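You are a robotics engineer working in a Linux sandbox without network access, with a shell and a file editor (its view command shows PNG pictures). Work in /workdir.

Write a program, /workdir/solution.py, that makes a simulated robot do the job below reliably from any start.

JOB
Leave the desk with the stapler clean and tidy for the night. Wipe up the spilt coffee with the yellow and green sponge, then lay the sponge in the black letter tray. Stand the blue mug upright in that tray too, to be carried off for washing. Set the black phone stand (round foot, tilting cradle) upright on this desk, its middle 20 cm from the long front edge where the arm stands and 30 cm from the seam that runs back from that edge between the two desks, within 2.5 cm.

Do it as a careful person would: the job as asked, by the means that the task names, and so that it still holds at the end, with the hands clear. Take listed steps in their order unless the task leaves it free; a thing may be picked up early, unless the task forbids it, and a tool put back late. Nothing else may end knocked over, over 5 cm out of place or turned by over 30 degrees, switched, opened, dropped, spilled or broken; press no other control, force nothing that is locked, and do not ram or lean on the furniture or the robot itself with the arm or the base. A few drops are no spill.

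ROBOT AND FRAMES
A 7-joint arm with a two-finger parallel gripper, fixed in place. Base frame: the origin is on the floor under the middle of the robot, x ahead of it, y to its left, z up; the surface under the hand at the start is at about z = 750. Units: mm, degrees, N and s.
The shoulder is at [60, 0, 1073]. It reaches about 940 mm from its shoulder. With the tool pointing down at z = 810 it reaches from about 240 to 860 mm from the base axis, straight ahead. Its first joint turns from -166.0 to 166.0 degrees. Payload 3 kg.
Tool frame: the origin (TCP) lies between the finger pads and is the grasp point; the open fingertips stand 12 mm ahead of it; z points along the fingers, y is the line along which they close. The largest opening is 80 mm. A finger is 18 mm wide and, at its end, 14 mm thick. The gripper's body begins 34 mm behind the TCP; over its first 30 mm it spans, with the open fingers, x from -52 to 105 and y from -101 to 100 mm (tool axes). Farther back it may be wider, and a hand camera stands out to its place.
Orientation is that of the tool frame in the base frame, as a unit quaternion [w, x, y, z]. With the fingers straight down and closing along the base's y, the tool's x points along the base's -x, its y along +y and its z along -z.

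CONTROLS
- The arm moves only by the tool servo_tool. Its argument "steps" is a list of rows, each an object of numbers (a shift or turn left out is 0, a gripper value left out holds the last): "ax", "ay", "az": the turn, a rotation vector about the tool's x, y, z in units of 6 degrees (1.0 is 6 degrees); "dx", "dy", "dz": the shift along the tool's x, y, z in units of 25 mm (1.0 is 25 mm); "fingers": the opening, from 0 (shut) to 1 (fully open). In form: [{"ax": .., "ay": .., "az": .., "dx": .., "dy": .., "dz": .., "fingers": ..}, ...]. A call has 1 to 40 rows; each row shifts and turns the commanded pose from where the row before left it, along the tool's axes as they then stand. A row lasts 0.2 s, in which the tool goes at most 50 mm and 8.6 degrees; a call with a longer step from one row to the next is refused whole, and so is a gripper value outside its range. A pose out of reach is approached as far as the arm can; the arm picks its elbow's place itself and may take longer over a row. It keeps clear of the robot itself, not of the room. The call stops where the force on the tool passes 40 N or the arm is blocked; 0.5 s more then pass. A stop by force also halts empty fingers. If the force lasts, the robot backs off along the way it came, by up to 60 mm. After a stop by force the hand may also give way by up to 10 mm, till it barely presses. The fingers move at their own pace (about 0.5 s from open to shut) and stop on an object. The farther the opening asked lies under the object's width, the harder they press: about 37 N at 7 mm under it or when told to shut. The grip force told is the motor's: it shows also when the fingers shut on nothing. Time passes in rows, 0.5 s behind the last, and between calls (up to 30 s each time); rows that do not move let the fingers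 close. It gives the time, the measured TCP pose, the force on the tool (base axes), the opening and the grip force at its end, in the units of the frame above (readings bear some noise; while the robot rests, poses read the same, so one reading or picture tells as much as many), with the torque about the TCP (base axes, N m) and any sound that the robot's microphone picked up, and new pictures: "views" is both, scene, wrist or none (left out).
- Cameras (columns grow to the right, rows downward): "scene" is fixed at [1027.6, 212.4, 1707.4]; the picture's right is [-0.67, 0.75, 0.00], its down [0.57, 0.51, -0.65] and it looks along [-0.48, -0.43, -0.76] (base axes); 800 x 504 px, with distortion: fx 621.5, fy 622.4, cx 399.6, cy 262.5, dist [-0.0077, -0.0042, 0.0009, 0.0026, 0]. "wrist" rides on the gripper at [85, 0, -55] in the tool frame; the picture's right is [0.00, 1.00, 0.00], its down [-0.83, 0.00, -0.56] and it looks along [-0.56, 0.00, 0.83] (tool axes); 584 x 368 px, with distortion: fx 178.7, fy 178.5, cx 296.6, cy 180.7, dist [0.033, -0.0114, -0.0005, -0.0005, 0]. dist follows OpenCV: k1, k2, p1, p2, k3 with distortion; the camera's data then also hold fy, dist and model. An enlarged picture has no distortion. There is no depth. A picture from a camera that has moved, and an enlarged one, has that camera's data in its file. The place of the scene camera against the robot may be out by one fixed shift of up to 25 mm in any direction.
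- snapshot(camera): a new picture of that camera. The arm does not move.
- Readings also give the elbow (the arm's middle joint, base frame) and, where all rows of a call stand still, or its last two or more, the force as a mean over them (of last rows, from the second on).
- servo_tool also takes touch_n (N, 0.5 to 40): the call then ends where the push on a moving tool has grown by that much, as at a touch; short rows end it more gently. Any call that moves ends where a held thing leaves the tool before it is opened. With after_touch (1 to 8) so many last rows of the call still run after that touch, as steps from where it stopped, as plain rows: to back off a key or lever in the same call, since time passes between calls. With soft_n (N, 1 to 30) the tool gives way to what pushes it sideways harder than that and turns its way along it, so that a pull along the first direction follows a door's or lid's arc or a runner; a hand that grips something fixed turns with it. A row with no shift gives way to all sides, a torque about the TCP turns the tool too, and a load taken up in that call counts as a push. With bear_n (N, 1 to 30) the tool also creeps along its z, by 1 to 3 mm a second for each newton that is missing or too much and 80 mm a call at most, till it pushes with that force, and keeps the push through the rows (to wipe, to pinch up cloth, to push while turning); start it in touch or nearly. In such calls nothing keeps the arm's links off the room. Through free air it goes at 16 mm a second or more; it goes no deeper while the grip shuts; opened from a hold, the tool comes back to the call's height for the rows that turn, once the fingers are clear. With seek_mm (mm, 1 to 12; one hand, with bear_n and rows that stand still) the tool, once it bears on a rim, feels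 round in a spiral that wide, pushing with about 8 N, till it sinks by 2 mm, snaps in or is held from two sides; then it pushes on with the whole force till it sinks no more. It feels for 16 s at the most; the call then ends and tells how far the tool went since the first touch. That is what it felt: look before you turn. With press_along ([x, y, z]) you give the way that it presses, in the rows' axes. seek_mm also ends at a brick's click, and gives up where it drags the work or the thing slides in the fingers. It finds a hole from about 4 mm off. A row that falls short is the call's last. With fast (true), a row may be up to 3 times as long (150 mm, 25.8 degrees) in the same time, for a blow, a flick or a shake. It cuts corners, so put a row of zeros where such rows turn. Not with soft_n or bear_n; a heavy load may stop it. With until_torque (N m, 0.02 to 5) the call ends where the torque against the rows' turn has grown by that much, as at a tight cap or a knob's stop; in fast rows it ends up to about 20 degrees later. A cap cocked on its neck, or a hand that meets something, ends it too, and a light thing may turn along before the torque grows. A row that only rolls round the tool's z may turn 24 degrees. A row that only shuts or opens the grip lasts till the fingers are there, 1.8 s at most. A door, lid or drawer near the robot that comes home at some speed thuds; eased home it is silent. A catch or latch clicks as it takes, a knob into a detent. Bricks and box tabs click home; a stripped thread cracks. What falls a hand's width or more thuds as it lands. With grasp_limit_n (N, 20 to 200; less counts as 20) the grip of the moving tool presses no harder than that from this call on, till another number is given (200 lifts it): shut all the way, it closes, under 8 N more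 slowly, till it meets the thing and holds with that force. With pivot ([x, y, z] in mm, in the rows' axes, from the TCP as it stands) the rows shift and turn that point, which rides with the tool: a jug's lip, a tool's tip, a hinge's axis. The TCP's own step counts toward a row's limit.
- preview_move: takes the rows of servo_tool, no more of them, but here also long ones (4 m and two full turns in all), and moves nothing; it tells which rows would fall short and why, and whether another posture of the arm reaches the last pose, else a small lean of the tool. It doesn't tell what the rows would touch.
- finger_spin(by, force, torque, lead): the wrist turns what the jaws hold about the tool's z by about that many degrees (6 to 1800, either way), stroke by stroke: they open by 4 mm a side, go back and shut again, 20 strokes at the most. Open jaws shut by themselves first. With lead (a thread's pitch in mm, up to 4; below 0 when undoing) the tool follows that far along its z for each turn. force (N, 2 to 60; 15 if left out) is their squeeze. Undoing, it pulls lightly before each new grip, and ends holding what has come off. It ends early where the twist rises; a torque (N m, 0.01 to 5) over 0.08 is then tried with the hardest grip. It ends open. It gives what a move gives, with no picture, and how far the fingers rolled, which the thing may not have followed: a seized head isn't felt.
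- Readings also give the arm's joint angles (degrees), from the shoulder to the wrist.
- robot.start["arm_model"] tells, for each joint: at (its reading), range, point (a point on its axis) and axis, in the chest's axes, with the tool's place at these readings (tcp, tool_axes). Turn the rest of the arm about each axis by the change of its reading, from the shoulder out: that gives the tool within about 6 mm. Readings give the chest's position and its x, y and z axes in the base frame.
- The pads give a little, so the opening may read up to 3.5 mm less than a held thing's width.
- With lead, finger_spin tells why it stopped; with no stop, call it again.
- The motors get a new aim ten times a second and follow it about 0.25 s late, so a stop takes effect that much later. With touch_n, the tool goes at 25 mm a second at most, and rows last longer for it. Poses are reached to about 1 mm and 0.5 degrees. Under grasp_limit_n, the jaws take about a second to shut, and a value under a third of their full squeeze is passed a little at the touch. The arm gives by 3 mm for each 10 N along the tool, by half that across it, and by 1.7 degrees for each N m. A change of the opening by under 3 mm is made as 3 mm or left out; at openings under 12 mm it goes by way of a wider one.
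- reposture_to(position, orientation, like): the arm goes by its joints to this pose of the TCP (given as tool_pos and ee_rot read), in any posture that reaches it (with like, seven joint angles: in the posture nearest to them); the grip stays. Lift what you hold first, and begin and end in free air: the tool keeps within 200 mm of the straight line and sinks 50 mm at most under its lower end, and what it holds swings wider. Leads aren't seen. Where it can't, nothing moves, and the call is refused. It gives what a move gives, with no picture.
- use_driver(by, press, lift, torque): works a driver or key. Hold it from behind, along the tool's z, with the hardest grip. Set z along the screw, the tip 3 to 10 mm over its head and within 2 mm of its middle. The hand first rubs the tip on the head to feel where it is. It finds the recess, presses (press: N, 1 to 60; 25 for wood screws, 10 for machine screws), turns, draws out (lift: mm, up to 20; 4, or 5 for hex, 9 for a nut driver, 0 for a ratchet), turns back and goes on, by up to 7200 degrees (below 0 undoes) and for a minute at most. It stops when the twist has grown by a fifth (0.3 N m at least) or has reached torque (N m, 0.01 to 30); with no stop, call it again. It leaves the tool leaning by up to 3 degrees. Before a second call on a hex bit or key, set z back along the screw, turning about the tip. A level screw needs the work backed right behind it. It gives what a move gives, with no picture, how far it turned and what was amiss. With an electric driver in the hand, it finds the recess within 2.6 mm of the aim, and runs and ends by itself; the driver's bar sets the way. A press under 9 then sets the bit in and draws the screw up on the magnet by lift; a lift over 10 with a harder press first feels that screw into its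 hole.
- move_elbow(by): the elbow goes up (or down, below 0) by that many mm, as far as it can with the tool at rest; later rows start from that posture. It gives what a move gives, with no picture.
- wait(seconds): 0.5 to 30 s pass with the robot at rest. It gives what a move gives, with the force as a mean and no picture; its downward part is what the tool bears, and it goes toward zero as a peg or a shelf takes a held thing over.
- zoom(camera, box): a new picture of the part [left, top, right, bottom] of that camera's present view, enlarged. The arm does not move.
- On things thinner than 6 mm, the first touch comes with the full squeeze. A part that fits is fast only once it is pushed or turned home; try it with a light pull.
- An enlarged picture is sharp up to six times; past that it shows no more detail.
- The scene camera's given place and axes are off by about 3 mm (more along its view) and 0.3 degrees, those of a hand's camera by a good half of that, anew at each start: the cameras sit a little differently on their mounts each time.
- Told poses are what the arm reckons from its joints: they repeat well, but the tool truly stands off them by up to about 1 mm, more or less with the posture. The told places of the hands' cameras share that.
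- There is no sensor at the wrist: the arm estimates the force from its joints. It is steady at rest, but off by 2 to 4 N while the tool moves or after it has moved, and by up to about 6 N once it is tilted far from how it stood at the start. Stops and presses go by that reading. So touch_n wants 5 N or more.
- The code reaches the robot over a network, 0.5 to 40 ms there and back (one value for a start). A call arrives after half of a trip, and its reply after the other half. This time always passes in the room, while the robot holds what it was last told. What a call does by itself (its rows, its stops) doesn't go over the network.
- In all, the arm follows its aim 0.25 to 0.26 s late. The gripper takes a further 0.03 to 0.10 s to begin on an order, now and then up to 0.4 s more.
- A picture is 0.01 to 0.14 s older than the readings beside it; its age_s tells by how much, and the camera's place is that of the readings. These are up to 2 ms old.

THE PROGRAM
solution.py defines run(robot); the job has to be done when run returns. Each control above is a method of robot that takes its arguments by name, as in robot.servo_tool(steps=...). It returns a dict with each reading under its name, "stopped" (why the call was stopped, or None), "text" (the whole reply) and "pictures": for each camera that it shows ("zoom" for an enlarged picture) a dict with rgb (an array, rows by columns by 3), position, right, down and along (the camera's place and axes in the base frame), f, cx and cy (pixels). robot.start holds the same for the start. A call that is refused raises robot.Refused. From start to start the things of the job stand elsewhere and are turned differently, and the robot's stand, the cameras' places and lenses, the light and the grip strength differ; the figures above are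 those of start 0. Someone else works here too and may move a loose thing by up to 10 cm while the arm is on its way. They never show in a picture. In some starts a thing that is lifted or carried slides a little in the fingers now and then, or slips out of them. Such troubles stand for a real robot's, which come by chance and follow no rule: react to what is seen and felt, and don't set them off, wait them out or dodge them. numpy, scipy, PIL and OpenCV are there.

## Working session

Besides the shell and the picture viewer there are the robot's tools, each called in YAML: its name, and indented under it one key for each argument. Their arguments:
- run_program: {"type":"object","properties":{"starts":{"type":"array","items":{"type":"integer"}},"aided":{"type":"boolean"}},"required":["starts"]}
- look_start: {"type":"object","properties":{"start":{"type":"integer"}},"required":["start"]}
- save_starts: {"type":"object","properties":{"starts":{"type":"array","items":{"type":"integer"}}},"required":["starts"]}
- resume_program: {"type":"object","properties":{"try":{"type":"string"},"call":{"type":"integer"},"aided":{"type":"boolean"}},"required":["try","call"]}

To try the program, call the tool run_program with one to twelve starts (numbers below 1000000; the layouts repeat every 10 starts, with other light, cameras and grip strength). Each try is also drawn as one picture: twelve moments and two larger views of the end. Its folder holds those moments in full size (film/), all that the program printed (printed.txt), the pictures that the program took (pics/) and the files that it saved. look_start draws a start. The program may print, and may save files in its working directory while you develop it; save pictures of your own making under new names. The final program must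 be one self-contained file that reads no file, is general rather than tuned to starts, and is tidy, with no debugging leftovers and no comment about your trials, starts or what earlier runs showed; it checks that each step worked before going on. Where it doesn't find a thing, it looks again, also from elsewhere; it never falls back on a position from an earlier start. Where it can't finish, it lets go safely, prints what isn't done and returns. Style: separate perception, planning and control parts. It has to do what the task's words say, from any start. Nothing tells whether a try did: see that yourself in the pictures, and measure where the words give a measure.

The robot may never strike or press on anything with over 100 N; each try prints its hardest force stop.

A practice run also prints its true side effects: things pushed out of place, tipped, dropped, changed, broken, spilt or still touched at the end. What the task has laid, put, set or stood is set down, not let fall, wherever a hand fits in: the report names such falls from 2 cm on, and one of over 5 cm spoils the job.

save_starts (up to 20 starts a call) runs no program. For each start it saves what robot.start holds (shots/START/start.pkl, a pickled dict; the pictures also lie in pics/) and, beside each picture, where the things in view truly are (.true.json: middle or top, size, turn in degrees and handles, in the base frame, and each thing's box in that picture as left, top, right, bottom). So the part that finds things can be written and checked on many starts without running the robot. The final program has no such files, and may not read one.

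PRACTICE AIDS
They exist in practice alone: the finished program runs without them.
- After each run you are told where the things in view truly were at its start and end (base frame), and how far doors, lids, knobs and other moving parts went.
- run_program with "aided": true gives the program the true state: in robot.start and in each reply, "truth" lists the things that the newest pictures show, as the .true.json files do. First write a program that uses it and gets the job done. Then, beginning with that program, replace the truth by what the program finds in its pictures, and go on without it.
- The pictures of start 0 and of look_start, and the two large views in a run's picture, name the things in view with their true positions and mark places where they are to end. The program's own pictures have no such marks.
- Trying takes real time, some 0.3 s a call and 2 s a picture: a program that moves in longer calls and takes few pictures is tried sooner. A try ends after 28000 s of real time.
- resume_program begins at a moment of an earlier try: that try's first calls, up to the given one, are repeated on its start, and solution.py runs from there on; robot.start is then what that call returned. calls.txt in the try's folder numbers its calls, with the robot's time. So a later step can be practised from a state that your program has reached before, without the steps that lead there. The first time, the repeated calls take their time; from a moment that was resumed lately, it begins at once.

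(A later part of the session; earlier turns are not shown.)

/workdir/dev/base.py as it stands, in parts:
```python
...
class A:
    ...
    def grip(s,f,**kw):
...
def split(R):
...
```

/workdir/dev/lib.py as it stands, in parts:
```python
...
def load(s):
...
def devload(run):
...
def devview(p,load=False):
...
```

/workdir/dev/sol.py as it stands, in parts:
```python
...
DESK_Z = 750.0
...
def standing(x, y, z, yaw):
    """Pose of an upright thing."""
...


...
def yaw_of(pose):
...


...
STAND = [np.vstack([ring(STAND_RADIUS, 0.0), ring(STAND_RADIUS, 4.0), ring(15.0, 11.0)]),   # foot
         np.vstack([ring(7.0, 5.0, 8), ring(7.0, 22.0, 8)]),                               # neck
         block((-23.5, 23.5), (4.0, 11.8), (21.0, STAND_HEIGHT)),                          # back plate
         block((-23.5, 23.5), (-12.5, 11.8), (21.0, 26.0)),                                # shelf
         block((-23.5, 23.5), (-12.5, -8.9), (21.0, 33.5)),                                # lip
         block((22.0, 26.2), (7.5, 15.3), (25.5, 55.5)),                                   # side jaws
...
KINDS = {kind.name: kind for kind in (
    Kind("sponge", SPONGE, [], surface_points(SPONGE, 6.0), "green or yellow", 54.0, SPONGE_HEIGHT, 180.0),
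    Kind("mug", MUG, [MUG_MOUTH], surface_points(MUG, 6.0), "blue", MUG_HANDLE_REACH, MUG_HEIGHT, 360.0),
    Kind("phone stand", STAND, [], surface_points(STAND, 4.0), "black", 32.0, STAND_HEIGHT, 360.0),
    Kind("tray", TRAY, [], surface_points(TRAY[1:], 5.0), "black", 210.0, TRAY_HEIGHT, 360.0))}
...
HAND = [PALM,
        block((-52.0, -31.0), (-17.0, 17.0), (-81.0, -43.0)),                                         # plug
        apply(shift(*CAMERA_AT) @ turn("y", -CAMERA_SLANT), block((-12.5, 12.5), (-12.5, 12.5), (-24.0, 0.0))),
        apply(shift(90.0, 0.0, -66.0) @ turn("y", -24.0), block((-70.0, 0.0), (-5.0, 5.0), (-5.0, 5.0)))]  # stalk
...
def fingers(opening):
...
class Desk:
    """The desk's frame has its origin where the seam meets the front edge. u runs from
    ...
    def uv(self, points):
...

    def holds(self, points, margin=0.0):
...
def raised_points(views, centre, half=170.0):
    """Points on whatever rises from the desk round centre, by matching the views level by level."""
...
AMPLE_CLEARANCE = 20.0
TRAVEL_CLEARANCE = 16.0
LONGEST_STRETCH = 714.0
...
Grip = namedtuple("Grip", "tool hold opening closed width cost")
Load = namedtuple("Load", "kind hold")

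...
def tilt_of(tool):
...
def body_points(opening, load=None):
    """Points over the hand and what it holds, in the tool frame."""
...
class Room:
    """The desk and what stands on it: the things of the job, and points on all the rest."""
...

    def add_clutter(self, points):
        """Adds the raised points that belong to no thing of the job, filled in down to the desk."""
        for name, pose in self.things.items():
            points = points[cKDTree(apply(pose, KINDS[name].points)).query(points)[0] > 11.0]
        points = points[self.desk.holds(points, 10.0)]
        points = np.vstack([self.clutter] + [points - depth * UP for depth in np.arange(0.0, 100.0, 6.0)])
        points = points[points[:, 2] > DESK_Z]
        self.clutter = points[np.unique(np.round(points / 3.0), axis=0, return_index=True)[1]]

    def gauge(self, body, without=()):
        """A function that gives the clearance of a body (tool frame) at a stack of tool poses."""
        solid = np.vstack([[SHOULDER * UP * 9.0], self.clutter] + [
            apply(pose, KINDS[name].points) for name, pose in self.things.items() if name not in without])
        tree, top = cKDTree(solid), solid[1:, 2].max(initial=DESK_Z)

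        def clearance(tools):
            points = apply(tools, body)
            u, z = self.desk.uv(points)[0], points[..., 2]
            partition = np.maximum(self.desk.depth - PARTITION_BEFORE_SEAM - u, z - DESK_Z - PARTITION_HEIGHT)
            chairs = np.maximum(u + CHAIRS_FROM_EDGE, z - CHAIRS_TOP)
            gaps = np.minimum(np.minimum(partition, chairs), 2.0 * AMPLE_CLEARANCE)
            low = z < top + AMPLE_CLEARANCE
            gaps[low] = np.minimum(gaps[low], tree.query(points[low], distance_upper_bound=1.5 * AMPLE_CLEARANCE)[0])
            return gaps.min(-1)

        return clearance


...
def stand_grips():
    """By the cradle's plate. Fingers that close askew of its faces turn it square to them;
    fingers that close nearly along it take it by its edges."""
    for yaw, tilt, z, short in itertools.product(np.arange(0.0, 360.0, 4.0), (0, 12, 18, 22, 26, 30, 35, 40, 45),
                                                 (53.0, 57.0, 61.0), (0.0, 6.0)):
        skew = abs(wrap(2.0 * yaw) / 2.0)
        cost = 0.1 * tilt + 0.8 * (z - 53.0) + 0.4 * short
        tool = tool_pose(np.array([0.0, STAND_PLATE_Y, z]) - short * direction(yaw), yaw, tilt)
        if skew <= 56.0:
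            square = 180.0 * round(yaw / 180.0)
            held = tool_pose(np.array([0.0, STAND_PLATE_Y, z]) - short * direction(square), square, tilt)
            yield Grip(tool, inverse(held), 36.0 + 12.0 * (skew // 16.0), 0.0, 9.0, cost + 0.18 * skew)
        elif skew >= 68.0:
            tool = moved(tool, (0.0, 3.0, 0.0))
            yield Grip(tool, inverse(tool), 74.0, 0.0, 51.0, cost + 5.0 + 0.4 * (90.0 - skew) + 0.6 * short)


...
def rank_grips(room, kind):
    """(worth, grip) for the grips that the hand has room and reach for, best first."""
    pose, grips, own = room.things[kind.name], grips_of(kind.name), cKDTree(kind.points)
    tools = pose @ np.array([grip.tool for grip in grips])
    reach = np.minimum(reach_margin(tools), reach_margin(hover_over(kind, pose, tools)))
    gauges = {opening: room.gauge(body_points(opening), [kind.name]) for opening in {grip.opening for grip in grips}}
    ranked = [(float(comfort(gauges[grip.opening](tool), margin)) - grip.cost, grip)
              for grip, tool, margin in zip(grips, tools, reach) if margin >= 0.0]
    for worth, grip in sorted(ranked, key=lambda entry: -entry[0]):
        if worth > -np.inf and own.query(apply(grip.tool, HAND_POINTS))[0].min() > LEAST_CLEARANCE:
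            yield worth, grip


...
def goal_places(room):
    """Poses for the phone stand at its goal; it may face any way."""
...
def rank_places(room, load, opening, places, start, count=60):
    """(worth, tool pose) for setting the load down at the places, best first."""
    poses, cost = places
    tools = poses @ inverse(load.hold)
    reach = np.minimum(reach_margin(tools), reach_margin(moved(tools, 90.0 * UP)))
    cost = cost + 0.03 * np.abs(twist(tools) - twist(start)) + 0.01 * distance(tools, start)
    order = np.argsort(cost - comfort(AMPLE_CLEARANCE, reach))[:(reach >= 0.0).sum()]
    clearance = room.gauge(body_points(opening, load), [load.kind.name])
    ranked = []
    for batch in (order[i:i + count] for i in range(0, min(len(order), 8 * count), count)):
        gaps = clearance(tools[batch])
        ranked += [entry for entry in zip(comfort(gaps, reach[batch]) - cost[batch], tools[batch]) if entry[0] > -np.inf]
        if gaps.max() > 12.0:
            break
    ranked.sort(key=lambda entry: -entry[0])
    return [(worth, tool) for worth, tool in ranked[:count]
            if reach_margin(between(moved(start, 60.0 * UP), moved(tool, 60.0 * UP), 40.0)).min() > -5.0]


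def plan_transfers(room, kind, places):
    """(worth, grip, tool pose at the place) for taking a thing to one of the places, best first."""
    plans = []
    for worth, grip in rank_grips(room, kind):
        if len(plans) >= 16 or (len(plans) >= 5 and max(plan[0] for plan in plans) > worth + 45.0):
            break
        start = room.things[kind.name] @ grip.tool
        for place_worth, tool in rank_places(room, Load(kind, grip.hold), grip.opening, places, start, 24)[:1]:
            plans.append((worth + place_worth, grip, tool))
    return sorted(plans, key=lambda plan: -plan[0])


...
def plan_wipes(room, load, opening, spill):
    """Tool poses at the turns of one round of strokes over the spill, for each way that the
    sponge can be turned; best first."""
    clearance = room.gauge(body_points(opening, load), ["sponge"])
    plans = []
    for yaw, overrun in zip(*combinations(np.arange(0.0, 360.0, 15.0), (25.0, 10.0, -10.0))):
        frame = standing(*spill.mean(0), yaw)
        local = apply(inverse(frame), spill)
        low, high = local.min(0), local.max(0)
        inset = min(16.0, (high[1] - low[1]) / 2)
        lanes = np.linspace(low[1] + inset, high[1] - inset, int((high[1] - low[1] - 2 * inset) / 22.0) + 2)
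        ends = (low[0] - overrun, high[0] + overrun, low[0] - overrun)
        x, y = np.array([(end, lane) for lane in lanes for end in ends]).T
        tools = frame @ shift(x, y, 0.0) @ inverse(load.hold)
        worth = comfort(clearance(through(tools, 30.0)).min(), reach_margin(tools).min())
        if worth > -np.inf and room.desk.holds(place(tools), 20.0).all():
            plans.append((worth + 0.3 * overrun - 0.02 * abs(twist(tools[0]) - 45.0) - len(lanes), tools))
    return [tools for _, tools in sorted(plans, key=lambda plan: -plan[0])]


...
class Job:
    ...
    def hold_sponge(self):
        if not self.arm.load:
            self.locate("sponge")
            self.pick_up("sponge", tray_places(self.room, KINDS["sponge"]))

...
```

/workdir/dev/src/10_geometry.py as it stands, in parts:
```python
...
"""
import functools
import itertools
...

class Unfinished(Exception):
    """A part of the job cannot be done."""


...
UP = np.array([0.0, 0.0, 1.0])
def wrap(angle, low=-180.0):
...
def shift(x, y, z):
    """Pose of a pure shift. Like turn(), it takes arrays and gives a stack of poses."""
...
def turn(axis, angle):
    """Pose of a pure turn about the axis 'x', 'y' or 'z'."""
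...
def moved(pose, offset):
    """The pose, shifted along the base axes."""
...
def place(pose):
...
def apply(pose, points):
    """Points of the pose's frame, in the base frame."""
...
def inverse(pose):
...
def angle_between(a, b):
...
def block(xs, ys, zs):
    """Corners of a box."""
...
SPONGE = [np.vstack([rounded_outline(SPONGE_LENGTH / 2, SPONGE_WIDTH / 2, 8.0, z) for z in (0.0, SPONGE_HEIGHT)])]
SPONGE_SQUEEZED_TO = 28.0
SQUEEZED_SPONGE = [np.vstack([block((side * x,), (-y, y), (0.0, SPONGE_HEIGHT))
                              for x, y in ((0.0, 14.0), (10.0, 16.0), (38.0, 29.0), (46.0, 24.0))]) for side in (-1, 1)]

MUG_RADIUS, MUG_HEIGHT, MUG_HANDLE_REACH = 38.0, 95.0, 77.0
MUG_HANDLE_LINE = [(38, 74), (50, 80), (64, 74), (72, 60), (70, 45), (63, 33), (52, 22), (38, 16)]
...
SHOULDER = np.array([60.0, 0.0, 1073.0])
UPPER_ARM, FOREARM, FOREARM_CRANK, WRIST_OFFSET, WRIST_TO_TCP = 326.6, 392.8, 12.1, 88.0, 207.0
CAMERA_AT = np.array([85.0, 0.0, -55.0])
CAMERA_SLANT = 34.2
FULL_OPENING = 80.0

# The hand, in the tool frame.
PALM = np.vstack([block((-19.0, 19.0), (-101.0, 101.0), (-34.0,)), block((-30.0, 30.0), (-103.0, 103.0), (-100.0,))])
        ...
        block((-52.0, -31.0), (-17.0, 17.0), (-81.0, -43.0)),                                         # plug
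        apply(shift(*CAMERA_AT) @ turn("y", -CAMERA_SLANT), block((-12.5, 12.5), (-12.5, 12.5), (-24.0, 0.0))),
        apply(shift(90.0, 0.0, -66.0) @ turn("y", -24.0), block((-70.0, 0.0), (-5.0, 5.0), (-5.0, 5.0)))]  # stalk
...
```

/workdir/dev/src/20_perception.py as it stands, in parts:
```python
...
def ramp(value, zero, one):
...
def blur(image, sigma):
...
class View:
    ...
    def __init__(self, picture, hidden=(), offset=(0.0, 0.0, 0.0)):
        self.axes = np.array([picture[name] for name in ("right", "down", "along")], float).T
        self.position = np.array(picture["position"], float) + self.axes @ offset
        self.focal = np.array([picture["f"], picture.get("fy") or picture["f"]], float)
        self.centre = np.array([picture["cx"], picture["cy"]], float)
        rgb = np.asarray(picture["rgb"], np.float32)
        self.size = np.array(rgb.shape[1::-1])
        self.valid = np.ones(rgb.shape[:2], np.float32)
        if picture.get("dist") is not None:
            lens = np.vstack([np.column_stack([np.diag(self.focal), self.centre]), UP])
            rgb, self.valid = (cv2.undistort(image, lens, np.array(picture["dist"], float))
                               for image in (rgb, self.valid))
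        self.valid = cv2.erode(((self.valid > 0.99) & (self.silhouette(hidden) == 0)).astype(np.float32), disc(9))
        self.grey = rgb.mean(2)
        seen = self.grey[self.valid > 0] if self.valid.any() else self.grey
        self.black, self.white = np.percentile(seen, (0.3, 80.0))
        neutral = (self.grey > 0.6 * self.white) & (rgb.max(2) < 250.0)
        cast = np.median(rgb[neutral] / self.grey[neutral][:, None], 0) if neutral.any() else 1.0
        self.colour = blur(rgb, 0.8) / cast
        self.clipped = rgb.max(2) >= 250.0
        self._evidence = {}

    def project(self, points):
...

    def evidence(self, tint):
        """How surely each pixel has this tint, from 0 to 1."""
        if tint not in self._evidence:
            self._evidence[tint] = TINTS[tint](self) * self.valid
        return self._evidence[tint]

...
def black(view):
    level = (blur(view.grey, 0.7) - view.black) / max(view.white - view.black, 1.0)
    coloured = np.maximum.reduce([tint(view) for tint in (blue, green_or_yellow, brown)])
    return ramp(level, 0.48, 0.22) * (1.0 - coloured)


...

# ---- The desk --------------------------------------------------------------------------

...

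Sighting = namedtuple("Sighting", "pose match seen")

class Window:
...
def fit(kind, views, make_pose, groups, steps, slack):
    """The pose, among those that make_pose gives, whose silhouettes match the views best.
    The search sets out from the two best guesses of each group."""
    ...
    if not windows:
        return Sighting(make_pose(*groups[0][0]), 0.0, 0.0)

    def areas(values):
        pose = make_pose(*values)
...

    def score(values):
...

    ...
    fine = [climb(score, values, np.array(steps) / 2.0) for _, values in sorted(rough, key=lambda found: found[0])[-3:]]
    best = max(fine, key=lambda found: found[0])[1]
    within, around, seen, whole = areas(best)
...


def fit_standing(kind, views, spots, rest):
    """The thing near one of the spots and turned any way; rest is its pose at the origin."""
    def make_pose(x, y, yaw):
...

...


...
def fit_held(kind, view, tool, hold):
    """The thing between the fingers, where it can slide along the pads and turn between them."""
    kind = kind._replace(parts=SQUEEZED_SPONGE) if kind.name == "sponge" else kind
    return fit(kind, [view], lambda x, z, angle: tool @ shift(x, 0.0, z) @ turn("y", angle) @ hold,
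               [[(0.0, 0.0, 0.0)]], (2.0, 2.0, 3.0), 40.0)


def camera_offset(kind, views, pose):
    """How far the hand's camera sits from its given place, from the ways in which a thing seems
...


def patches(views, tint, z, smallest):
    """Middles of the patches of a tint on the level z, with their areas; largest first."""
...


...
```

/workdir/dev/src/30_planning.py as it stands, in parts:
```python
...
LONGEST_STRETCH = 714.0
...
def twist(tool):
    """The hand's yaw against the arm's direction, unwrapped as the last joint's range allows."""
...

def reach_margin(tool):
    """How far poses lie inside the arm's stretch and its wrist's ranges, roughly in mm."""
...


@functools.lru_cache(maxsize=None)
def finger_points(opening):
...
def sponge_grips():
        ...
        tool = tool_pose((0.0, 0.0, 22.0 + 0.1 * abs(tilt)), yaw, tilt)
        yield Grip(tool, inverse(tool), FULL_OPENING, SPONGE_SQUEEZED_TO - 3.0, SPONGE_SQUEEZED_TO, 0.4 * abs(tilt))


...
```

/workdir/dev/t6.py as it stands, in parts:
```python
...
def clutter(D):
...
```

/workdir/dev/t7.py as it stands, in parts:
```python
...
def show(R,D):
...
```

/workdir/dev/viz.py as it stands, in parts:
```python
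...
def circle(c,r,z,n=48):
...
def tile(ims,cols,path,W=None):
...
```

```bash
cd /workdir/dev && cp -r src src_v1 && python - <<'E'
import re
def sub(path, old, new, count=1):
    s=open(path).read(); assert old in s,(path,old[:60]); open(path,'w').write(s.replace(old,new,count))
def cut(path, start, end, new):
    s=open(path).read(); i=s.index(start); j=s.index(end,i) if end else len(s); open(path,'w').write(s[:i]+new+s[j:])
g='src/10_geometry.py'; p='src/20_perception.py'; l='src/30_planning.py'
sub(g,'import functools','import copy\nimport functools')
cut(g,'SPONGE_SQUEEZED_TO = 28.0','MUG_RADIUS,','\n')
cut(g,'class Unfinished','# ====','')
sub(g,'''CAMERA_SLANT = 34.2
''','''CAMERA_SLANT = 34.2
CAMERA = shift(*CAMERA_AT) @ turn("y", -CAMERA_SLANT) @ turn("z", 90.0)
PAD_MIDDLE = np.array([1.8, 4.0, 1.0])   # of a finger pad's outline, from the pad's face
''')
sub(g,'''apply(shift(*CAMERA_AT) @ turn("y", -CAMERA_SLANT), block(''','''apply(CAMERA, block(''')
sub(p,'''        self.clipped = rgb.max(2) >= 250.0
''','')
sub(p,'''    def evidence(self, tint):''','''    def without(self, points, radius=5.0):
        """This view less what balls round these points cover."""
        depths = (points - self.position) @ self.axes[:, 2]
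        pixels, sizes = self.project(points), radius * self.focal[0] / np.maximum(depths, radius)
        shown = (depths > 0.0) & (np.abs(pixels - self.size / 2) < self.size / 2 + sizes[:, None]).all(1)
        view = copy.copy(self)
        view.valid, view._evidence = self.valid.copy(), {}
        for (x, y), size in zip(pixels[shown], sizes[shown]):
            cv2.circle(view.valid, (int(x), int(y)), int(size) + 1, 0.0, -1)
        return view

    def lightness(self):
        """Brightness from 0 for black to 1 for the desk's white."""
        return (blur(self.grey, 0.7) - self.black) / max(self.white - self.black, 1.0)

    def evidence(self, tint):''')
sub(p,'''    level = (blur(view.grey, 0.7) - view.black) / max(view.white - view.black, 1.0)
''','')
sub(p,'ramp(level, 0.48, 0.22)','ramp(view.lightness(), 0.48, 0.22)')
sub(p,'''# ---- The desk ----''','''def camera_offset(views, tool, opening):
    """How far the hand's camera sits from where the views place it, measured on the finger pads,
    which alone are black in all of them; None if they do not stand out. tool is the last view's."""
    view = views[-1]
    dark = ramp(np.maximum.reduce([each.lightness() for each in views]), 0.55, 0.35)
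    pixels = np.dstack(np.meshgrid(*map(np.arange, view.size))).astype(float)
    rows, sides = [], []
    for side in (-1, 1):
        pad = apply(tool, (PAD_MIDDLE + (0.0, opening / 2, 0.0))[None] * (1, side, 1))[0]
        middle = view.project(pad)
        for _ in range(4):
            weight = dark * (np.linalg.norm(pixels - middle, axis=-1) < 0.145 * view.focal[0])
            if not 0.026 < weight.sum() / view.focal.prod() < 0.046:
                return None
            middle = np.tensordot(weight, pixels) / weight.sum()
        on_ray = np.column_stack([np.eye(2), (view.centre - middle) / view.focal])
        rows.append(on_ray)
        sides.append(on_ray @ ((pad - view.position) @ view.axes))
    return np.linalg.lstsq(np.vstack(rows), np.concatenate(sides), rcond=None)[0]


# ---- The desk ----''')
cut(p,'def camera_offset(kind, views, pose)','def patches','')
sub(p,'''    kind = kind._replace(parts=SQUEEZED_SPONGE) if kind.name == "sponge" else kind
''','')
sub(p,'''Sighting = namedtuple("Sighting", "pose match seen")''','''# match: how well the silhouette and the tint agree, from 0 to 1. seen: the share of the
# silhouette that the views show. gain: by how much the match beats that of the first guess.
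Sighting = namedtuple("Sighting", "pose match seen gain")''')
sub(p,'''Sighting(make_pose(*groups[0][0]), 0.0, 0.0)''','''Sighting(make_pose(*groups[0][0]), 0.0, 0.0, 0.0)''')
cut(p,'''    best = max(fine, key''','def fit_standing','''    top, best = max(fine, key=lambda found: found[0])
    within, around, seen, whole = areas(best)
    return Sighting(make_pose(*best), within / max(seen + around, 1.0), seen / max(whole, 1.0), top - score(groups[0][0]))


''')
sub(l,'SPONGE_SQUEEZED_TO - 3.0, SPONGE_SQUEEZED_TO,','25.0, 28.0,')
E
cat > c3.py <<'E'
from lib import *
offs=pickle.load(open('offs.pkl','rb'))
for run,o in offs.items():
    d=devload(run); ps=[p for p in d['pics'] if p['cam']=='wrist'][:3]
    r=camera_offset([devview(p) for p in ps],ps[-1]['T'],ps[-1]['width'])
    print(run,r,None if r is None else r-o)
for s in range(20,30):
    d=load(s); print(s,d.keys()); break
E
python c3.py
```

```text
013_start102 [1.34 1.59 1.65] [-1.23 -0.32 -1.1 ]
014_start100 [0.11 0.59 0.09] [0.08 0.71 0.8 ]
014_start101 [-1.19  0.39  5.35] [-1.38  0.2   1.05]
014_start103 [-2.43  1.89  3.54] [ 0.01  0.13 -0.16]
014_start104 [-0.66  1.28 -1.97] [1.79 0.66 1.6 ]
014_start105 [2.62 2.18 2.12] [-1.65  0.15 -1.08]
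014_start106 [-0.99  2.66  4.63] [ 1.55  0.15 -0.21]
014_start107 [ 2.36  0.67 -2.02] [ 0.06  0.54 -1.13]
014_start108 [0.77 1.26 3.43] [ 0.13 -1.58  0.5 ]
014_start109 [ 0.48  0.42 -0.62] [-0.39 -0.5  -0.32]
20 dict_keys(['shots', 'truth', 'start'])
```

```bash
cd /workdir/dev && cat > ed.py <<'E'
def sub(path, old, new, count=1):
    s=open(path).read(); assert old in s,(path,old[:60]); open(path,'w').write(s.replace(old,new,count))
def cut(path, start, end, new):
    s=open(path).read(); i=s.index(start); j=s.index(end,i) if end else len(s); open(path,'w').write(s[:i]+new+s[j:])
g='/workdir/dev/src/10_geometry.py'; p='/workdir/dev/src/20_perception.py'; l='/workdir/dev/src/30_planning.py'; c='/workdir/dev/src/40_control.py'; j='/workdir/dev/src/50_job.py'
E
python - <<'E'
from ed import *
cut(l,'def reach_margin','@functools.lru_cache','''def wrist_state(tool):
    """The arm's stretch and the wrist's bend and roll at these poses, with the forearm unturned."""
    x, y, z = np.moveaxis(apply(inverse(tool), SHOULDER[None])[..., 0, :], -1, 0)
    along, across = -z - WRIST_TO_TCP, np.hypot(x, y) - WRIST_OFFSET
    stretch = np.hypot(along, across)
    corner = np.arccos(np.clip((stretch ** 2 + FOREARM ** 2 - UPPER_ARM ** 2) / (2 * stretch * FOREARM), -1.0, 1.0))
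    bend = np.degrees(np.arctan2(across, along) - corner) - FOREARM_CRANK
    return stretch, bend, twist(tool) + wrap(np.degrees(np.arctan2(y, x)) - twist(tool))


def reach_margin(tool):
    """How far poses lie inside the arm's stretch and its wrist's ranges, roughly in mm."""
    stretch, bend, roll = wrist_state(tool)
    return np.minimum.reduce([LONGEST_STRETCH - stretch, stretch - 240.0, bend + 25.0,
                              2.0 * (roll + 105.0), 2.0 * (195.0 - roll)])


class Chain:
    """The arm's joints, from the robot's own model of them."""

    def __init__(self, model):
        self.zero, self.points, self.limits = (np.array(model[name], float) for name in ("at", "point", "range"))
        self.axes = model["axis"] / np.linalg.norm(model["axis"], axis=1, keepdims=True)
        self.tool = shift(*model["tcp"])
        self.tool[:3, :3] = np.transpose(model["tool_axes"])

    def forward(self, joints):
        """The tool's pose, its Jacobian (lengths in forearms) and the elbow's height over the shoulder."""
        frame, points, axes = np.eye(4), [], []
        for point, axis, angle in zip(self.points, self.axes, joints - self.zero):
            points.append(apply(frame, point[None])[0])
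            axes.append(frame[:3, :3] @ axis)
            spin = np.eye(4)
            spin[:3, :3] = Rotation.from_rotvec(axis * angle, degrees=True).as_matrix()
            frame = frame @ shift(*point) @ spin @ shift(*-point)
        tool = frame @ self.tool
        return tool, np.hstack([np.cross(axes, place(tool) - points) / FOREARM, axes]).T, points[3][2] - points[1][2]

    def straightening(self, joints, enough=15.0):
        """Postures, close to each other, that keep the tool in place and turn the forearm back
        to its middle, as far as the joints' ranges allow and the elbow stays up."""
        aim, jacobian, elbow = self.forward(joints)
        postures = []
        while abs(joints[4]) > enough and len(postures) < 60:
            free = np.linalg.svd(jacobian)[2][-1]
            joints = joints - 4.0 * free * np.sign(free[4] * joints[4])
            tool, jacobian, height = self.forward(joints)
            error = np.r_[(place(aim) - place(tool)) / FOREARM, Rotation.from_matrix(aim[:3, :3] @ tool[:3, :3].T).as_rotvec()]
            joints = joints + np.degrees(np.linalg.lstsq(jacobian, error, rcond=None)[0])
            if (np.abs(joints - self.limits.mean(1)) > np.ptp(self.limits, axis=1) / 2 - 6.0).any() or height < elbow - 80.0:
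                break
            postures.append(joints)
        return postures[::-1][::6][::-1]


''')
E
cat > k2.py <<'E'
from lib import *
import re
ch=Chain(devload('014_start104')['start']['arm_model'])
for q in ([-61.2,9.5,20.3,151.8,85.0,13.2,-126.7],[-60,30,20,130,68,1,-96],[-40,51,8,85,138,-32,-108],[-37,51,-2,80,163,-32,-135],[-16,50,-43,109,51,42,-35],[-79,17,11,138,46,36,-134]):
    q=np.array(q,float); t=time.time(); ps=ch.straightening(q); T0=moved(ch.forward(q)[0],1073*UP)
    print(q,'state',np.round(wrist_state(T0)),'tw %.0f'%twist(T0),'%.2fs'%(time.time()-t))
    a=q
    for b in ps:
        Tm=moved(ch.forward((a+b)/2)[0],1073*UP); print('   ',b.round(0),'dev %.1f mm %.1f deg'%(np.linalg.norm(place(Tm)-place(T0)),angle_between(Tm,T0))); a=b
E
python k2.py
```

```text
[ -61.2    9.5   20.3  151.8   85.    13.2 -126.7] state [283.  -5.  63.] tw 47 0.02s
    [ -78.   11.   37.  152.   83.   10. -126.] dev 1.3 mm 0.2 deg
    [ -94.   14.   53.  153.   78.    6. -124.] dev 2.3 mm 0.3 deg
    [-107.   20.   65.  154.   67.   -0. -116.] dev 3.2 mm 0.5 deg
    [-113.   23.   69.  157.   50.   -3. -102.] dev 1.7 mm 0.3 deg
    [-116.   24.   68.  160.   32.   -5.  -88.] dev 1.3 mm 0.1 deg
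    [-118.   24.   65.  161.   13.   -5.  -73.] dev 1.2 mm 0.1 deg
[-60.  30.  20. 130.  68.   1. -96.] state [411.  -6.  40.] tw 30 0.01s
    [-62.  30.  22. 130.  66.   0. -94.] dev 0.1 mm 0.0 deg
    [-70.  32.  29. 133.  50.  -3. -82.] dev 1.8 mm 0.3 deg
    [-74.  32.  30. 136.  32.  -5. -67.] dev 1.3 mm 0.1 deg
    [-77.  32.  30. 137.  14.  -6. -51.] dev 1.2 mm 0.1 deg
[ -40.   51.    8.   85.  138.  -32. -108.] state [485.   3. -40.] tw -31 0.00s
[ -37.   51.   -2.   80.  163.  -32. -135.] state [488.   5. -32.] tw -26 0.00s
[-16.  50. -43. 109.  51.  42. -35.] state [529.  30.   4.] tw 4 0.01s
    [-23.  46. -35. 110.  42.  38. -30.] dev 2.0 mm 0.3 deg
    [-34.  41. -23. 111.  28.  33. -22.] dev 3.7 mm 0.5 deg
    [-46.  38. -11. 112.  14.  30. -13.] dev 2.8 mm 0.4 deg
[ -79.   17.   11.  138.   46.   36. -134.] state [394.  26. 102.] tw 88 0.01s
    [ -82.   17.   14.  138.   45.   35. -133.] dev 0.0 mm 0.0 deg
    [ -98.   19.   29.  139.   38.   32. -129.] dev 2.1 mm 0.3 deg
    [-112.   22.   43.  140.   28.   29. -122.] dev 2.7 mm 0.4 deg
    [-124.   28.   53.  141.   14.   27. -112.] dev 2.8 mm 0.5 deg
```

```bash
cd /workdir/dev && python - <<'E'
from ed import *
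sub(l,'''    def straightening(self''','''    def slack(self, joints):
        """How far the joints are from the ends of their ranges, at least."""
        return min((joints - self.limits[:, 0]).min(), (self.limits[:, 1] - joints).min())

    def straightening(self''')
sub(l,'''        postures = []
        while abs''','''        postures, least_slack = [], min(self.slack(joints), 6.0)
        while abs''')
sub(l,'''if (np.abs(joints - self.limits.mean(1)) > np.ptp(self.limits, axis=1) / 2 - 6.0).any() or height < elbow - 80.0:''','''if self.slack(joints) < least_slack or height < elbow - 80.0:''')
cut(l,'    def add_clutter','    def gauge','''    def map_clutter(self, points, centre):
        """Renews the clutter round centre from the raised points that belong to no thing of the
        job, filled in down to the desk."""
        for name, pose in self.things.items():
            points = points[cKDTree(apply(pose, KINDS[name].points)).query(points)[0] > 11.0]
        points = points[self.desk.holds(points, 10.0)]
        kept = self.clutter[np.linalg.norm((self.clutter - centre)[:, :2], axis=1) > 100.0]
        points = np.vstack([kept] + [points - depth * UP for depth in np.arange(0.0, 100.0, 6.0)])
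        points = points[points[:, 2] > DESK_Z]
        self.clutter = points[np.unique(np.round(points / 3.0), axis=0, return_index=True)[1]]

    def others(self, name):
        """Points on all things of the job but this one."""
        return np.vstack([np.empty((0, 3))] + [
            apply(pose, KINDS[other].points) for other, pose in self.things.items() if other != name])

''')
cut(l,'    def gauge','        def clearance','''    def gauge(self, body, without=None):
        """A function that gives the clearance of a body (tool frame) at a stack of tool poses."""
        solid = np.vstack([self.clutter, self.others(without)])
        tree, top = cKDTree(solid), solid[:, 2].max(initial=DESK_Z)

''')
sub(l,'low = z < top + AMPLE_CLEARANCE','low = z < top + 1.5 * AMPLE_CLEARANCE')
sub(l,'[kind.name]) for opening','kind.name) for opening')
sub(l,'[load.kind.name])','load.kind.name)')
sub(l,'["sponge"])\n    plans','"sponge")\n    plans')
sub(l,'TRAVEL_CLEARANCE = 16.0','TRAVEL_CLEARANCE = 22.0')
sub(l,'Load = namedtuple("Load", "kind hold")','Load = namedtuple("Load", "kind hold origin")')
sub(l,'Load(kind, grip.hold)','Load(kind, grip.hold, None)')
sub(l,'''(0, 12, 18, 22, 26, 30, 35, 40, 45),
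                                                 (53.0, 57.0, 61.0), (0.0, 6.0)):''','''(0, 12, 18, 22, 26, 30, 35, 40, 45, -35, -40, -45, -50),
                                                 (53.0, 57.0, 61.0), (0.0, 6.0)):''')
sub(l,'cost = 0.1 * tilt + 0.8 * (z - 53.0) + 0.4 * short','cost = 0.1 * abs(tilt) + 0.8 * (z - 53.0) + 0.4 * short\n        short *= np.sign(tilt + 0.5)')
sub(l,'0.4 * (90.0 - skew) + 0.6 * short','0.4 * (90.0 - skew) + 0.6 * abs(short)')
E
cat > t8.py <<'E'
from lib import *
def mkroom(d):
    room=Room(Desk(**{k:v for k,v in d['desk'].items() if k!='yaw'})); return room
def stand_room(run):
    d=devload(run); room=mkroom(d)
    log=open(glob.glob(f'/workdir/runs/{run}*/log.txt')[-1]).read().split('\n')
    import re
    ln=[l for l in log if 'fit_standing phone' in l]
    first=[int(l[1:4]) for l in log if 'raised_points' in l][0]
    l=[l for l in ln if int(l[1:4])==first][0]
    x,y,z,yaw=map(float,re.search(r'\((\S+) (\S+) (\S+) y(\S+)',l).groups())
    room.things['phone stand']=standing(x,y,z,yaw)
    vs=[devview(p) for p in d['pics'] if p['cam']=='zoom' and p['call']<=first][-4:]
    room.map_clutter(raised_points(vs,np.array([x,y,z])),np.array([x,y,z]))
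    return d,room,vs
if __name__=='__main__':
  for run in ['013_start102']+['014_start%d'%s for s in (100,101,103,104,105,106,107,109)]:
    d,room,vs=stand_room(run); k=KINDS['phone stand']; t=time.time()
    plans=plan_transfers(room,k,goal_places(room)); pose=room.things['phone stand']
    print(run,'uv',np.round(room.desk.uv(place(pose))),'yaw %.0f'%wrap(yaw_of(pose)-room.desk.yaw),'%.1fs'%(time.time()-t))
    rg=list(rank_grips(room,k))
    for name,sel in (('near',[e for e in rg if tilt_of(e[1].tool)>=0]),('far',[e for e in rg if tilt_of(e[1].tool)<0])):
        for w,g in sel[:1]:
            T=pose@g.tool; r=rank_places(room,Load(k,g.hold,None),g.opening,goal_places(room),T)
            print('   ',name,'w%.0f'%w,'clear %.1f'%room.gauge(body_points(g.opening),k.name)(T),'reach %.0f'%reach_margin(T),'tw %.0f tilt %.0f z %.0f width %.0f'%(twist(T),tilt_of(T),T[2,3],g.width),'place',r and ('w%.0f tw%.0f reach %.0f'%(r[0][0],twist(r[0][1]),reach_margin(r[0][1]))))
E
python t8.py; python k2.py | tail -22 | head -14
```

```text
013_start102 uv [562. 400.] yaw -15 1.4s
    near w50 clear 19.7 reach 32 tw 7 tilt 30 z 803 width 9 place w49 tw74 reach 34
014_start100 uv [564. 354.] yaw -178 0.8s
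    near w50 clear 20.3 reach 36 tw 22 tilt 35 z 803 width 9 place w50 tw73 reach 38
    far w9 clear 4.8 reach 23 tw 182 tilt -40 z 807 width 9 place w49 tw113 reach 32
014_start101 uv [565. 406.] yaw 24 0.4s
    near w20 clear 15.1 reach 19 tw -3 tilt 40 z 811 width 9 place w50 tw-60 reach 30
    far w1 clear 6.2 reach 19 tw 173 tilt -40 z 811 width 9 place w50 tw120 reach 30
014_start103 uv [570. 396.] yaw -148 1.0s
    near w30 clear 12.0 reach 36 tw 17 tilt 35 z 803 width 9 place w50 tw72 reach 37
014_start104 uv [565. 367.] yaw -153 0.8s
    near w46 clear 19.7 reach 30 tw 32 tilt 35 z 803 width 9 place w50 tw74 reach 34
    far w-9 clear 5.3 reach 5 tw 172 tilt -45 z 811 width 9 place w49 tw103 reach 42
014_start105 uv [583. 374.] yaw 89 1.1s
    near w20 clear 12.7 reach 20 tw 15 tilt 30 z 811 width 51 place w50 tw62 reach 31
014_start106 uv [567. 364.] yaw -75 0.7s
    near w-11 clear 4.0 reach 6 tw 7 tilt 35 z 803 width 51 place w50 tw61 reach 30
014_start107 uv [555. 384.] yaw -78 0.8s
    near w40 clear 19.5 reach 38 tw 22 tilt 35 z 807 width 51 place w50 tw71 reach 37
    far w6 clear 4.7 reach 30 tw 166 tilt -40 z 807 width 9 place w50 tw117 reach 30
014_start109 uv [554. 385.] yaw -80 1.1s
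    near w43 clear 19.1 reach 27 tw 27 tilt 35 z 803 width 51 place w50 tw81 reach 39
    far w-4 clear 6.0 reach 12 tw 171 tilt -40 z 811 width 9 place w49 tw103 reach 39
    [ -78.   11.   37.  152.   83.   10. -126.] dev 1.3 mm 0.2 deg
    [ -94.   14.   53.  153.   78.    6. -124.] dev 2.3 mm 0.3 deg
    [-107.   20.   65.  154.   67.   -0. -116.] dev 3.2 mm 0.5 deg
    [-113.   23.   69.  157.   50.   -3. -102.] dev 1.7 mm 0.3 deg
    [-116.   24.   68.  160.   32.   -5.  -88.] dev 1.3 mm 0.1 deg
    [-118.   24.   65.  161.   13.   -5.  -73.] dev 1.2 mm 0.1 deg
[-60.  30.  20. 130.  68.   1. -96.] state [411.  -6.  40.] tw 30 0.01s
    [-62.  30.  22. 130.  66.   0. -94.] dev 0.1 mm 0.0 deg
    [-70.  32.  29. 133.  50.  -3. -82.] dev 1.8 mm 0.3 deg
    [-74.  32.  30. 136.  32.  -5. -67.] dev 1.3 mm 0.1 deg
    [-77.  32.  30. 137.  14.  -6. -51.] dev 1.2 mm 0.1 deg
[ -40.   51.    8.   85.  138.  -32. -108.] state [485.   3. -40.] tw -31 0.00s
[ -37.   51.   -2.   80.  163.  -32. -135.] state [488.   5. -32.] tw -26 0.00s
[-16.  50. -43. 109.  51.  42. -35.] state [529.  30.   4.] tw 4 0.01s
```

```bash
cd /workdir/dev && python - <<'E'
from ed import *
sub(l,'''(0, 12, 18, 22, 26, 30, 35, 40, 45, -35, -40, -45, -50),''','''(0, 12, 18, 22, 26, 30, 35, 40, 45),''')
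sub(l,'cost = 0.1 * abs(tilt) + 0.8 * (z - 53.0) + 0.4 * short\n        short *= np.sign(tilt + 0.5)','cost = 0.1 * tilt + 0.8 * (z - 53.0) + 0.4 * short')
sub(l,'0.4 * (90.0 - skew) + 0.6 * abs(short)','0.4 * (90.0 - skew) + 0.6 * short')
E
cat > t9.py <<'E'
from t8 import *
def top(room,T=None,opening=None,S=2.2):
    im=np.full((int(260*S),int(260*S),3),255,np.uint8)
    def px(P):
        u,v=room.desk.uv(P); return np.c_[(v-250)*S,(640-u)*S].astype(int)
    P=room.clutter[np.argsort(room.clutter[:,2])]
    for q,z in zip(px(P),P[:,2]): cv2.circle(im,tuple(q),3,[int(x) for x in cv2.applyColorMap(np.uint8([[np.clip((z-750)*3,0,255)]]),cv2.COLORMAP_JET)[0,0]],-1)
    for part in STAND: cv2.polylines(im,[cv2.convexHull(px(apply(room.things['phone stand'],part)))],True,(0,0,0),1)
    if T is not None:
        for part in HAND+fingers(opening): cv2.polylines(im,[cv2.convexHull(px(apply(T,part)))],True,(255,0,255),1)
    y=int((640-room.desk.depth+6)*S); cv2.line(im,(0,y),(999,y),(0,0,0),1)
    return im
if __name__=='__main__':
  ims=[]
  for run in ['014_start%d'%s for s in (106,105,101)]:
    d,room,vs=stand_room(run); k=KINDS['phone stand']
    w,g=next(rank_grips(room,k)); ims.append(top(room,room.things[k.name]@g.tool,g.opening))
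    ims.append(np.clip(vs[1].colour[:,:,::-1]*(170/vs[1].white),0,255).astype(np.uint8))
  viz.tile(ims[::2]+ims[1::2],3,'t.png',W=572)
E
python t9.py && echo ok
```

```text
ok
```

View /workdir/dev/t.png

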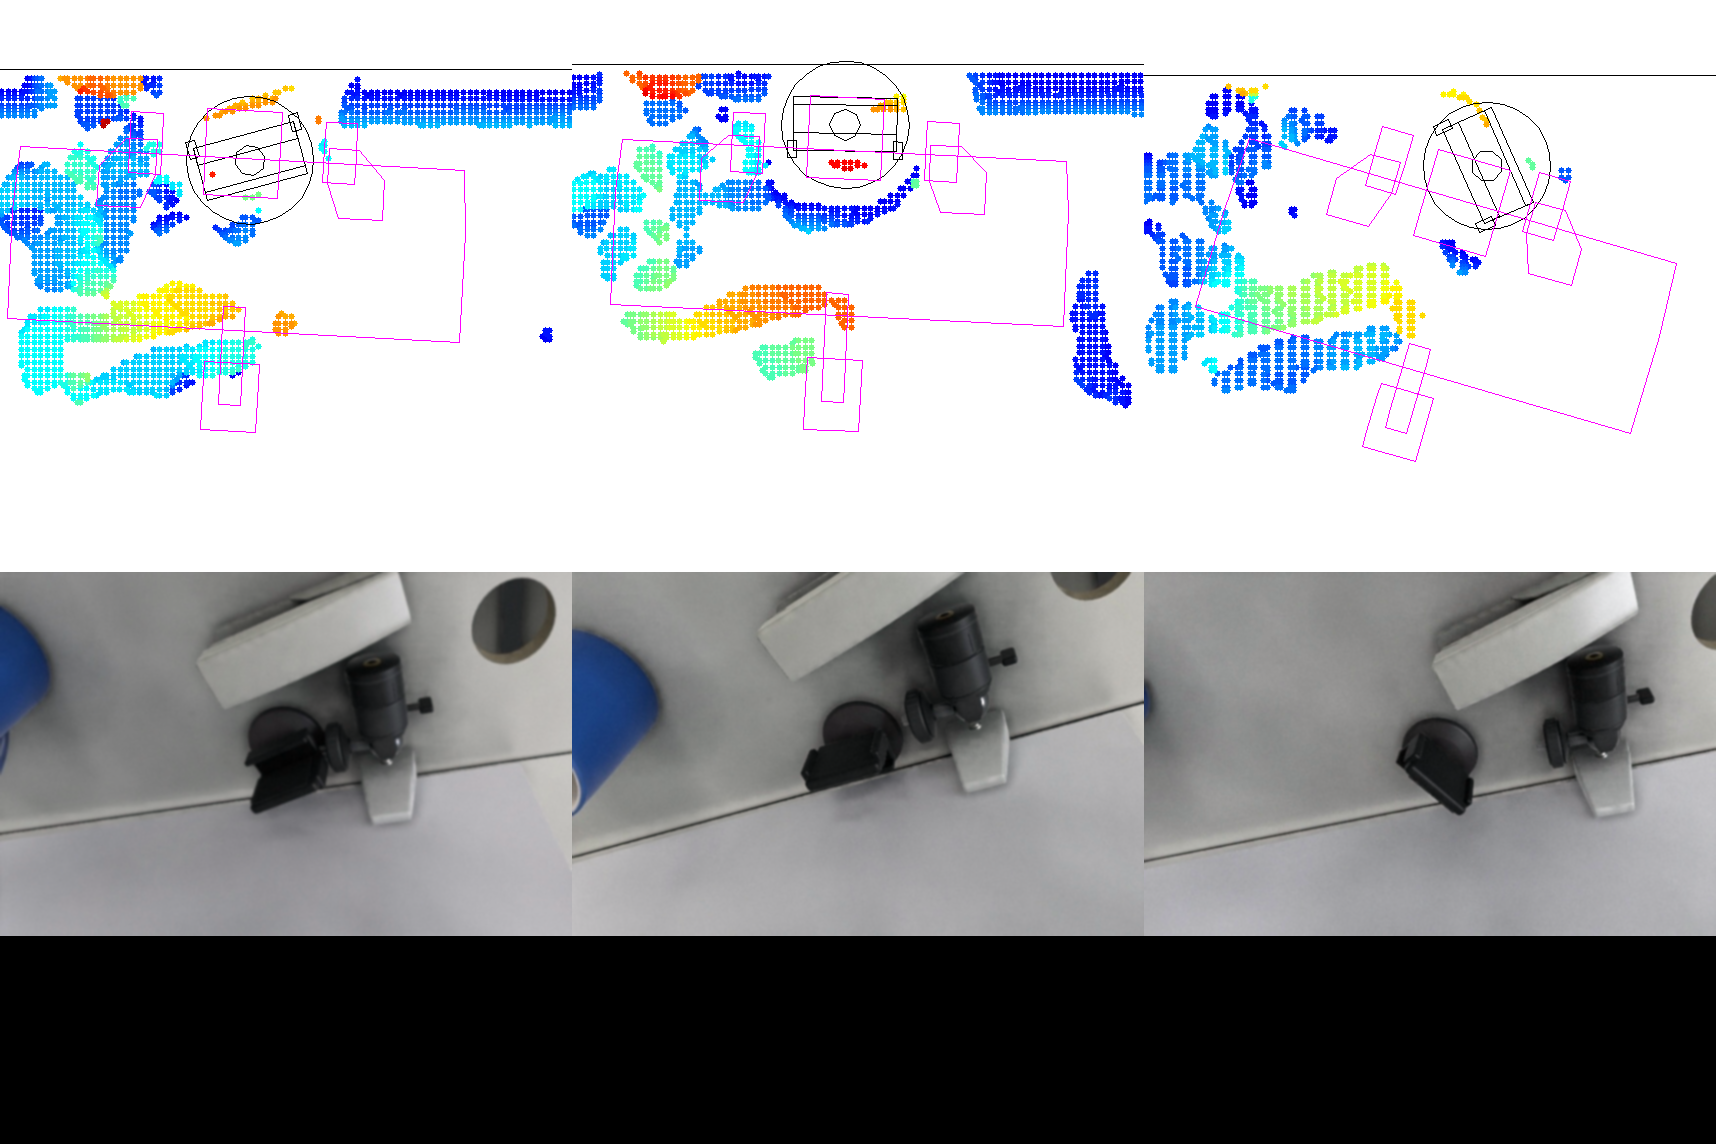

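```bash
cd /workdir/dev && grep -A3 "^\[17[89]\|^\[180" ../runs/014_start106/log.txt | grep servo | cut -c1-150; python - <<'E'
from lib import *
d=devload('014_start106')
T={}
for p in d['pics']:
    for t in p['truth'] or []: T[t['name']]=t
for n in T:
    if any(w in n for w in ('stapl','ball','phone','clamp')): print({k:v for k,v in T[n].items() if k not in ('box','boxes')})
print(d['desk'])
E
```

```text
[178 298.0]    servo 8  [206, 871] 858.2 F [0, -3, 1] w 74.1 0.0 q [78, 68, 4, 54, 4, 23, -12]  
[180 301.1]    servo 12 {'touch_n': 7.0} [205, 870] 802.6 F [0, -2, 1] w 74.1 0.1 q [78, 76, 4, 48, 3, 21, -12]  
{'name': 'phone stand', 'centre': [210.0, 865.0, 761.0], 'size': [57.0, 57.0, 21.0], 'yaw': 15.0, 'tilt': 1, 'foot_top_z': [750.0, 772.0]}
{'name': 'stapler arm', 'centre': [176.0, 786.0, 792.0], 'handles': [[210.0, 792.0, 800.0]], 'moves': 'turns', 'axis': [-0.17, 0.99, 0.0], 'pivot': [127.0, 778.0, 770.0], 'now': 0.0, 'shut_open': [0.0, 7.0]}
{'name': 'staple magazine', 'centre': [173.0, 786.0, 771.0], 'moves': 'turns', 'axis': [-0.17, 0.99, 0.0], 'pivot': [127.0, 778.0, 770.0], 'now': -0.0, 'shut_open': [0.0, 6.0]}
{'name': 'stapler', 'centre': [174.0, 786.0, 763.0], 'size': [117.0, 32.0, 26.0], 'yaw': 10.0, 'tilt': 0, 'foot_top_z': [750.0, 776.0]}
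{'name': 'camera ball head', 'centre': [138.0, 843.0, 767.0], 'size': [35.0, 63.0, 35.0], 'yaw': 0.0, 'tilt': 0, 'foot_top_z': [750.0, 785.0]}
{'name': 'phone stand cradle', 'centre': [208.0, 869.0, 787.0], 'handles': [[209.0, 874.0, 808.0]], 'moves': 'turns', 'axis': [-0.96, -0.26, 0.02], 'pivot': [211.0, 865.0, 770.0], 'now': -0.0, 'shut_open': [0.0, 50.0]}
{'name': 'ball head thumb screw', 'centre': [110.0, 846.0, 768.0], 'handles': [[108.0, 846.0, 768.0]], 'moves': 'turns', 'axis': [1.0, 0.01, 0.0], 'pivot': [118.0, 846.0, 768.0], 'now': 0.0, 'shut_open': [0.0, 180.0]}
{'name': 'ball head camera plate', 'centre': [158.0, 867.0, 767.0], 'moves': 'turns', 'axis': [0.0, 0.0, 1.0], 'pivot': [138.0, 867.0, 767.0], 'now': 0.0, 'shut_open': [0.0, 120.0]}
{'name': 'phone clamp', 'centre': [596.0, 842.0, 763.0], 'size': [34.0, 59.0, 27.0], 'yaw': -1.0, 'tilt': 0, 'foot_top_z': [750.0, 776.0]}
{'name': 'clamp jaw', 'centre': [597.0, 880.0, 761.0], 'handles': [[597.0, 885.0, 768.0]], 'moves': 'slides', 'axis': [0.02, 1.0, 0.0], 'now': -0.0, 'shut_open': [0.0, 32.0]}
{'corner': array([-154.29,  297.93,  750.  ]), 'inward': array([-0.,  1.,  0.]), 'along': array([ 1.,  0., -0.]), 'depth': np.float64(614.551255026787), 'yaw': np.float64(90.05605634746074)}
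```

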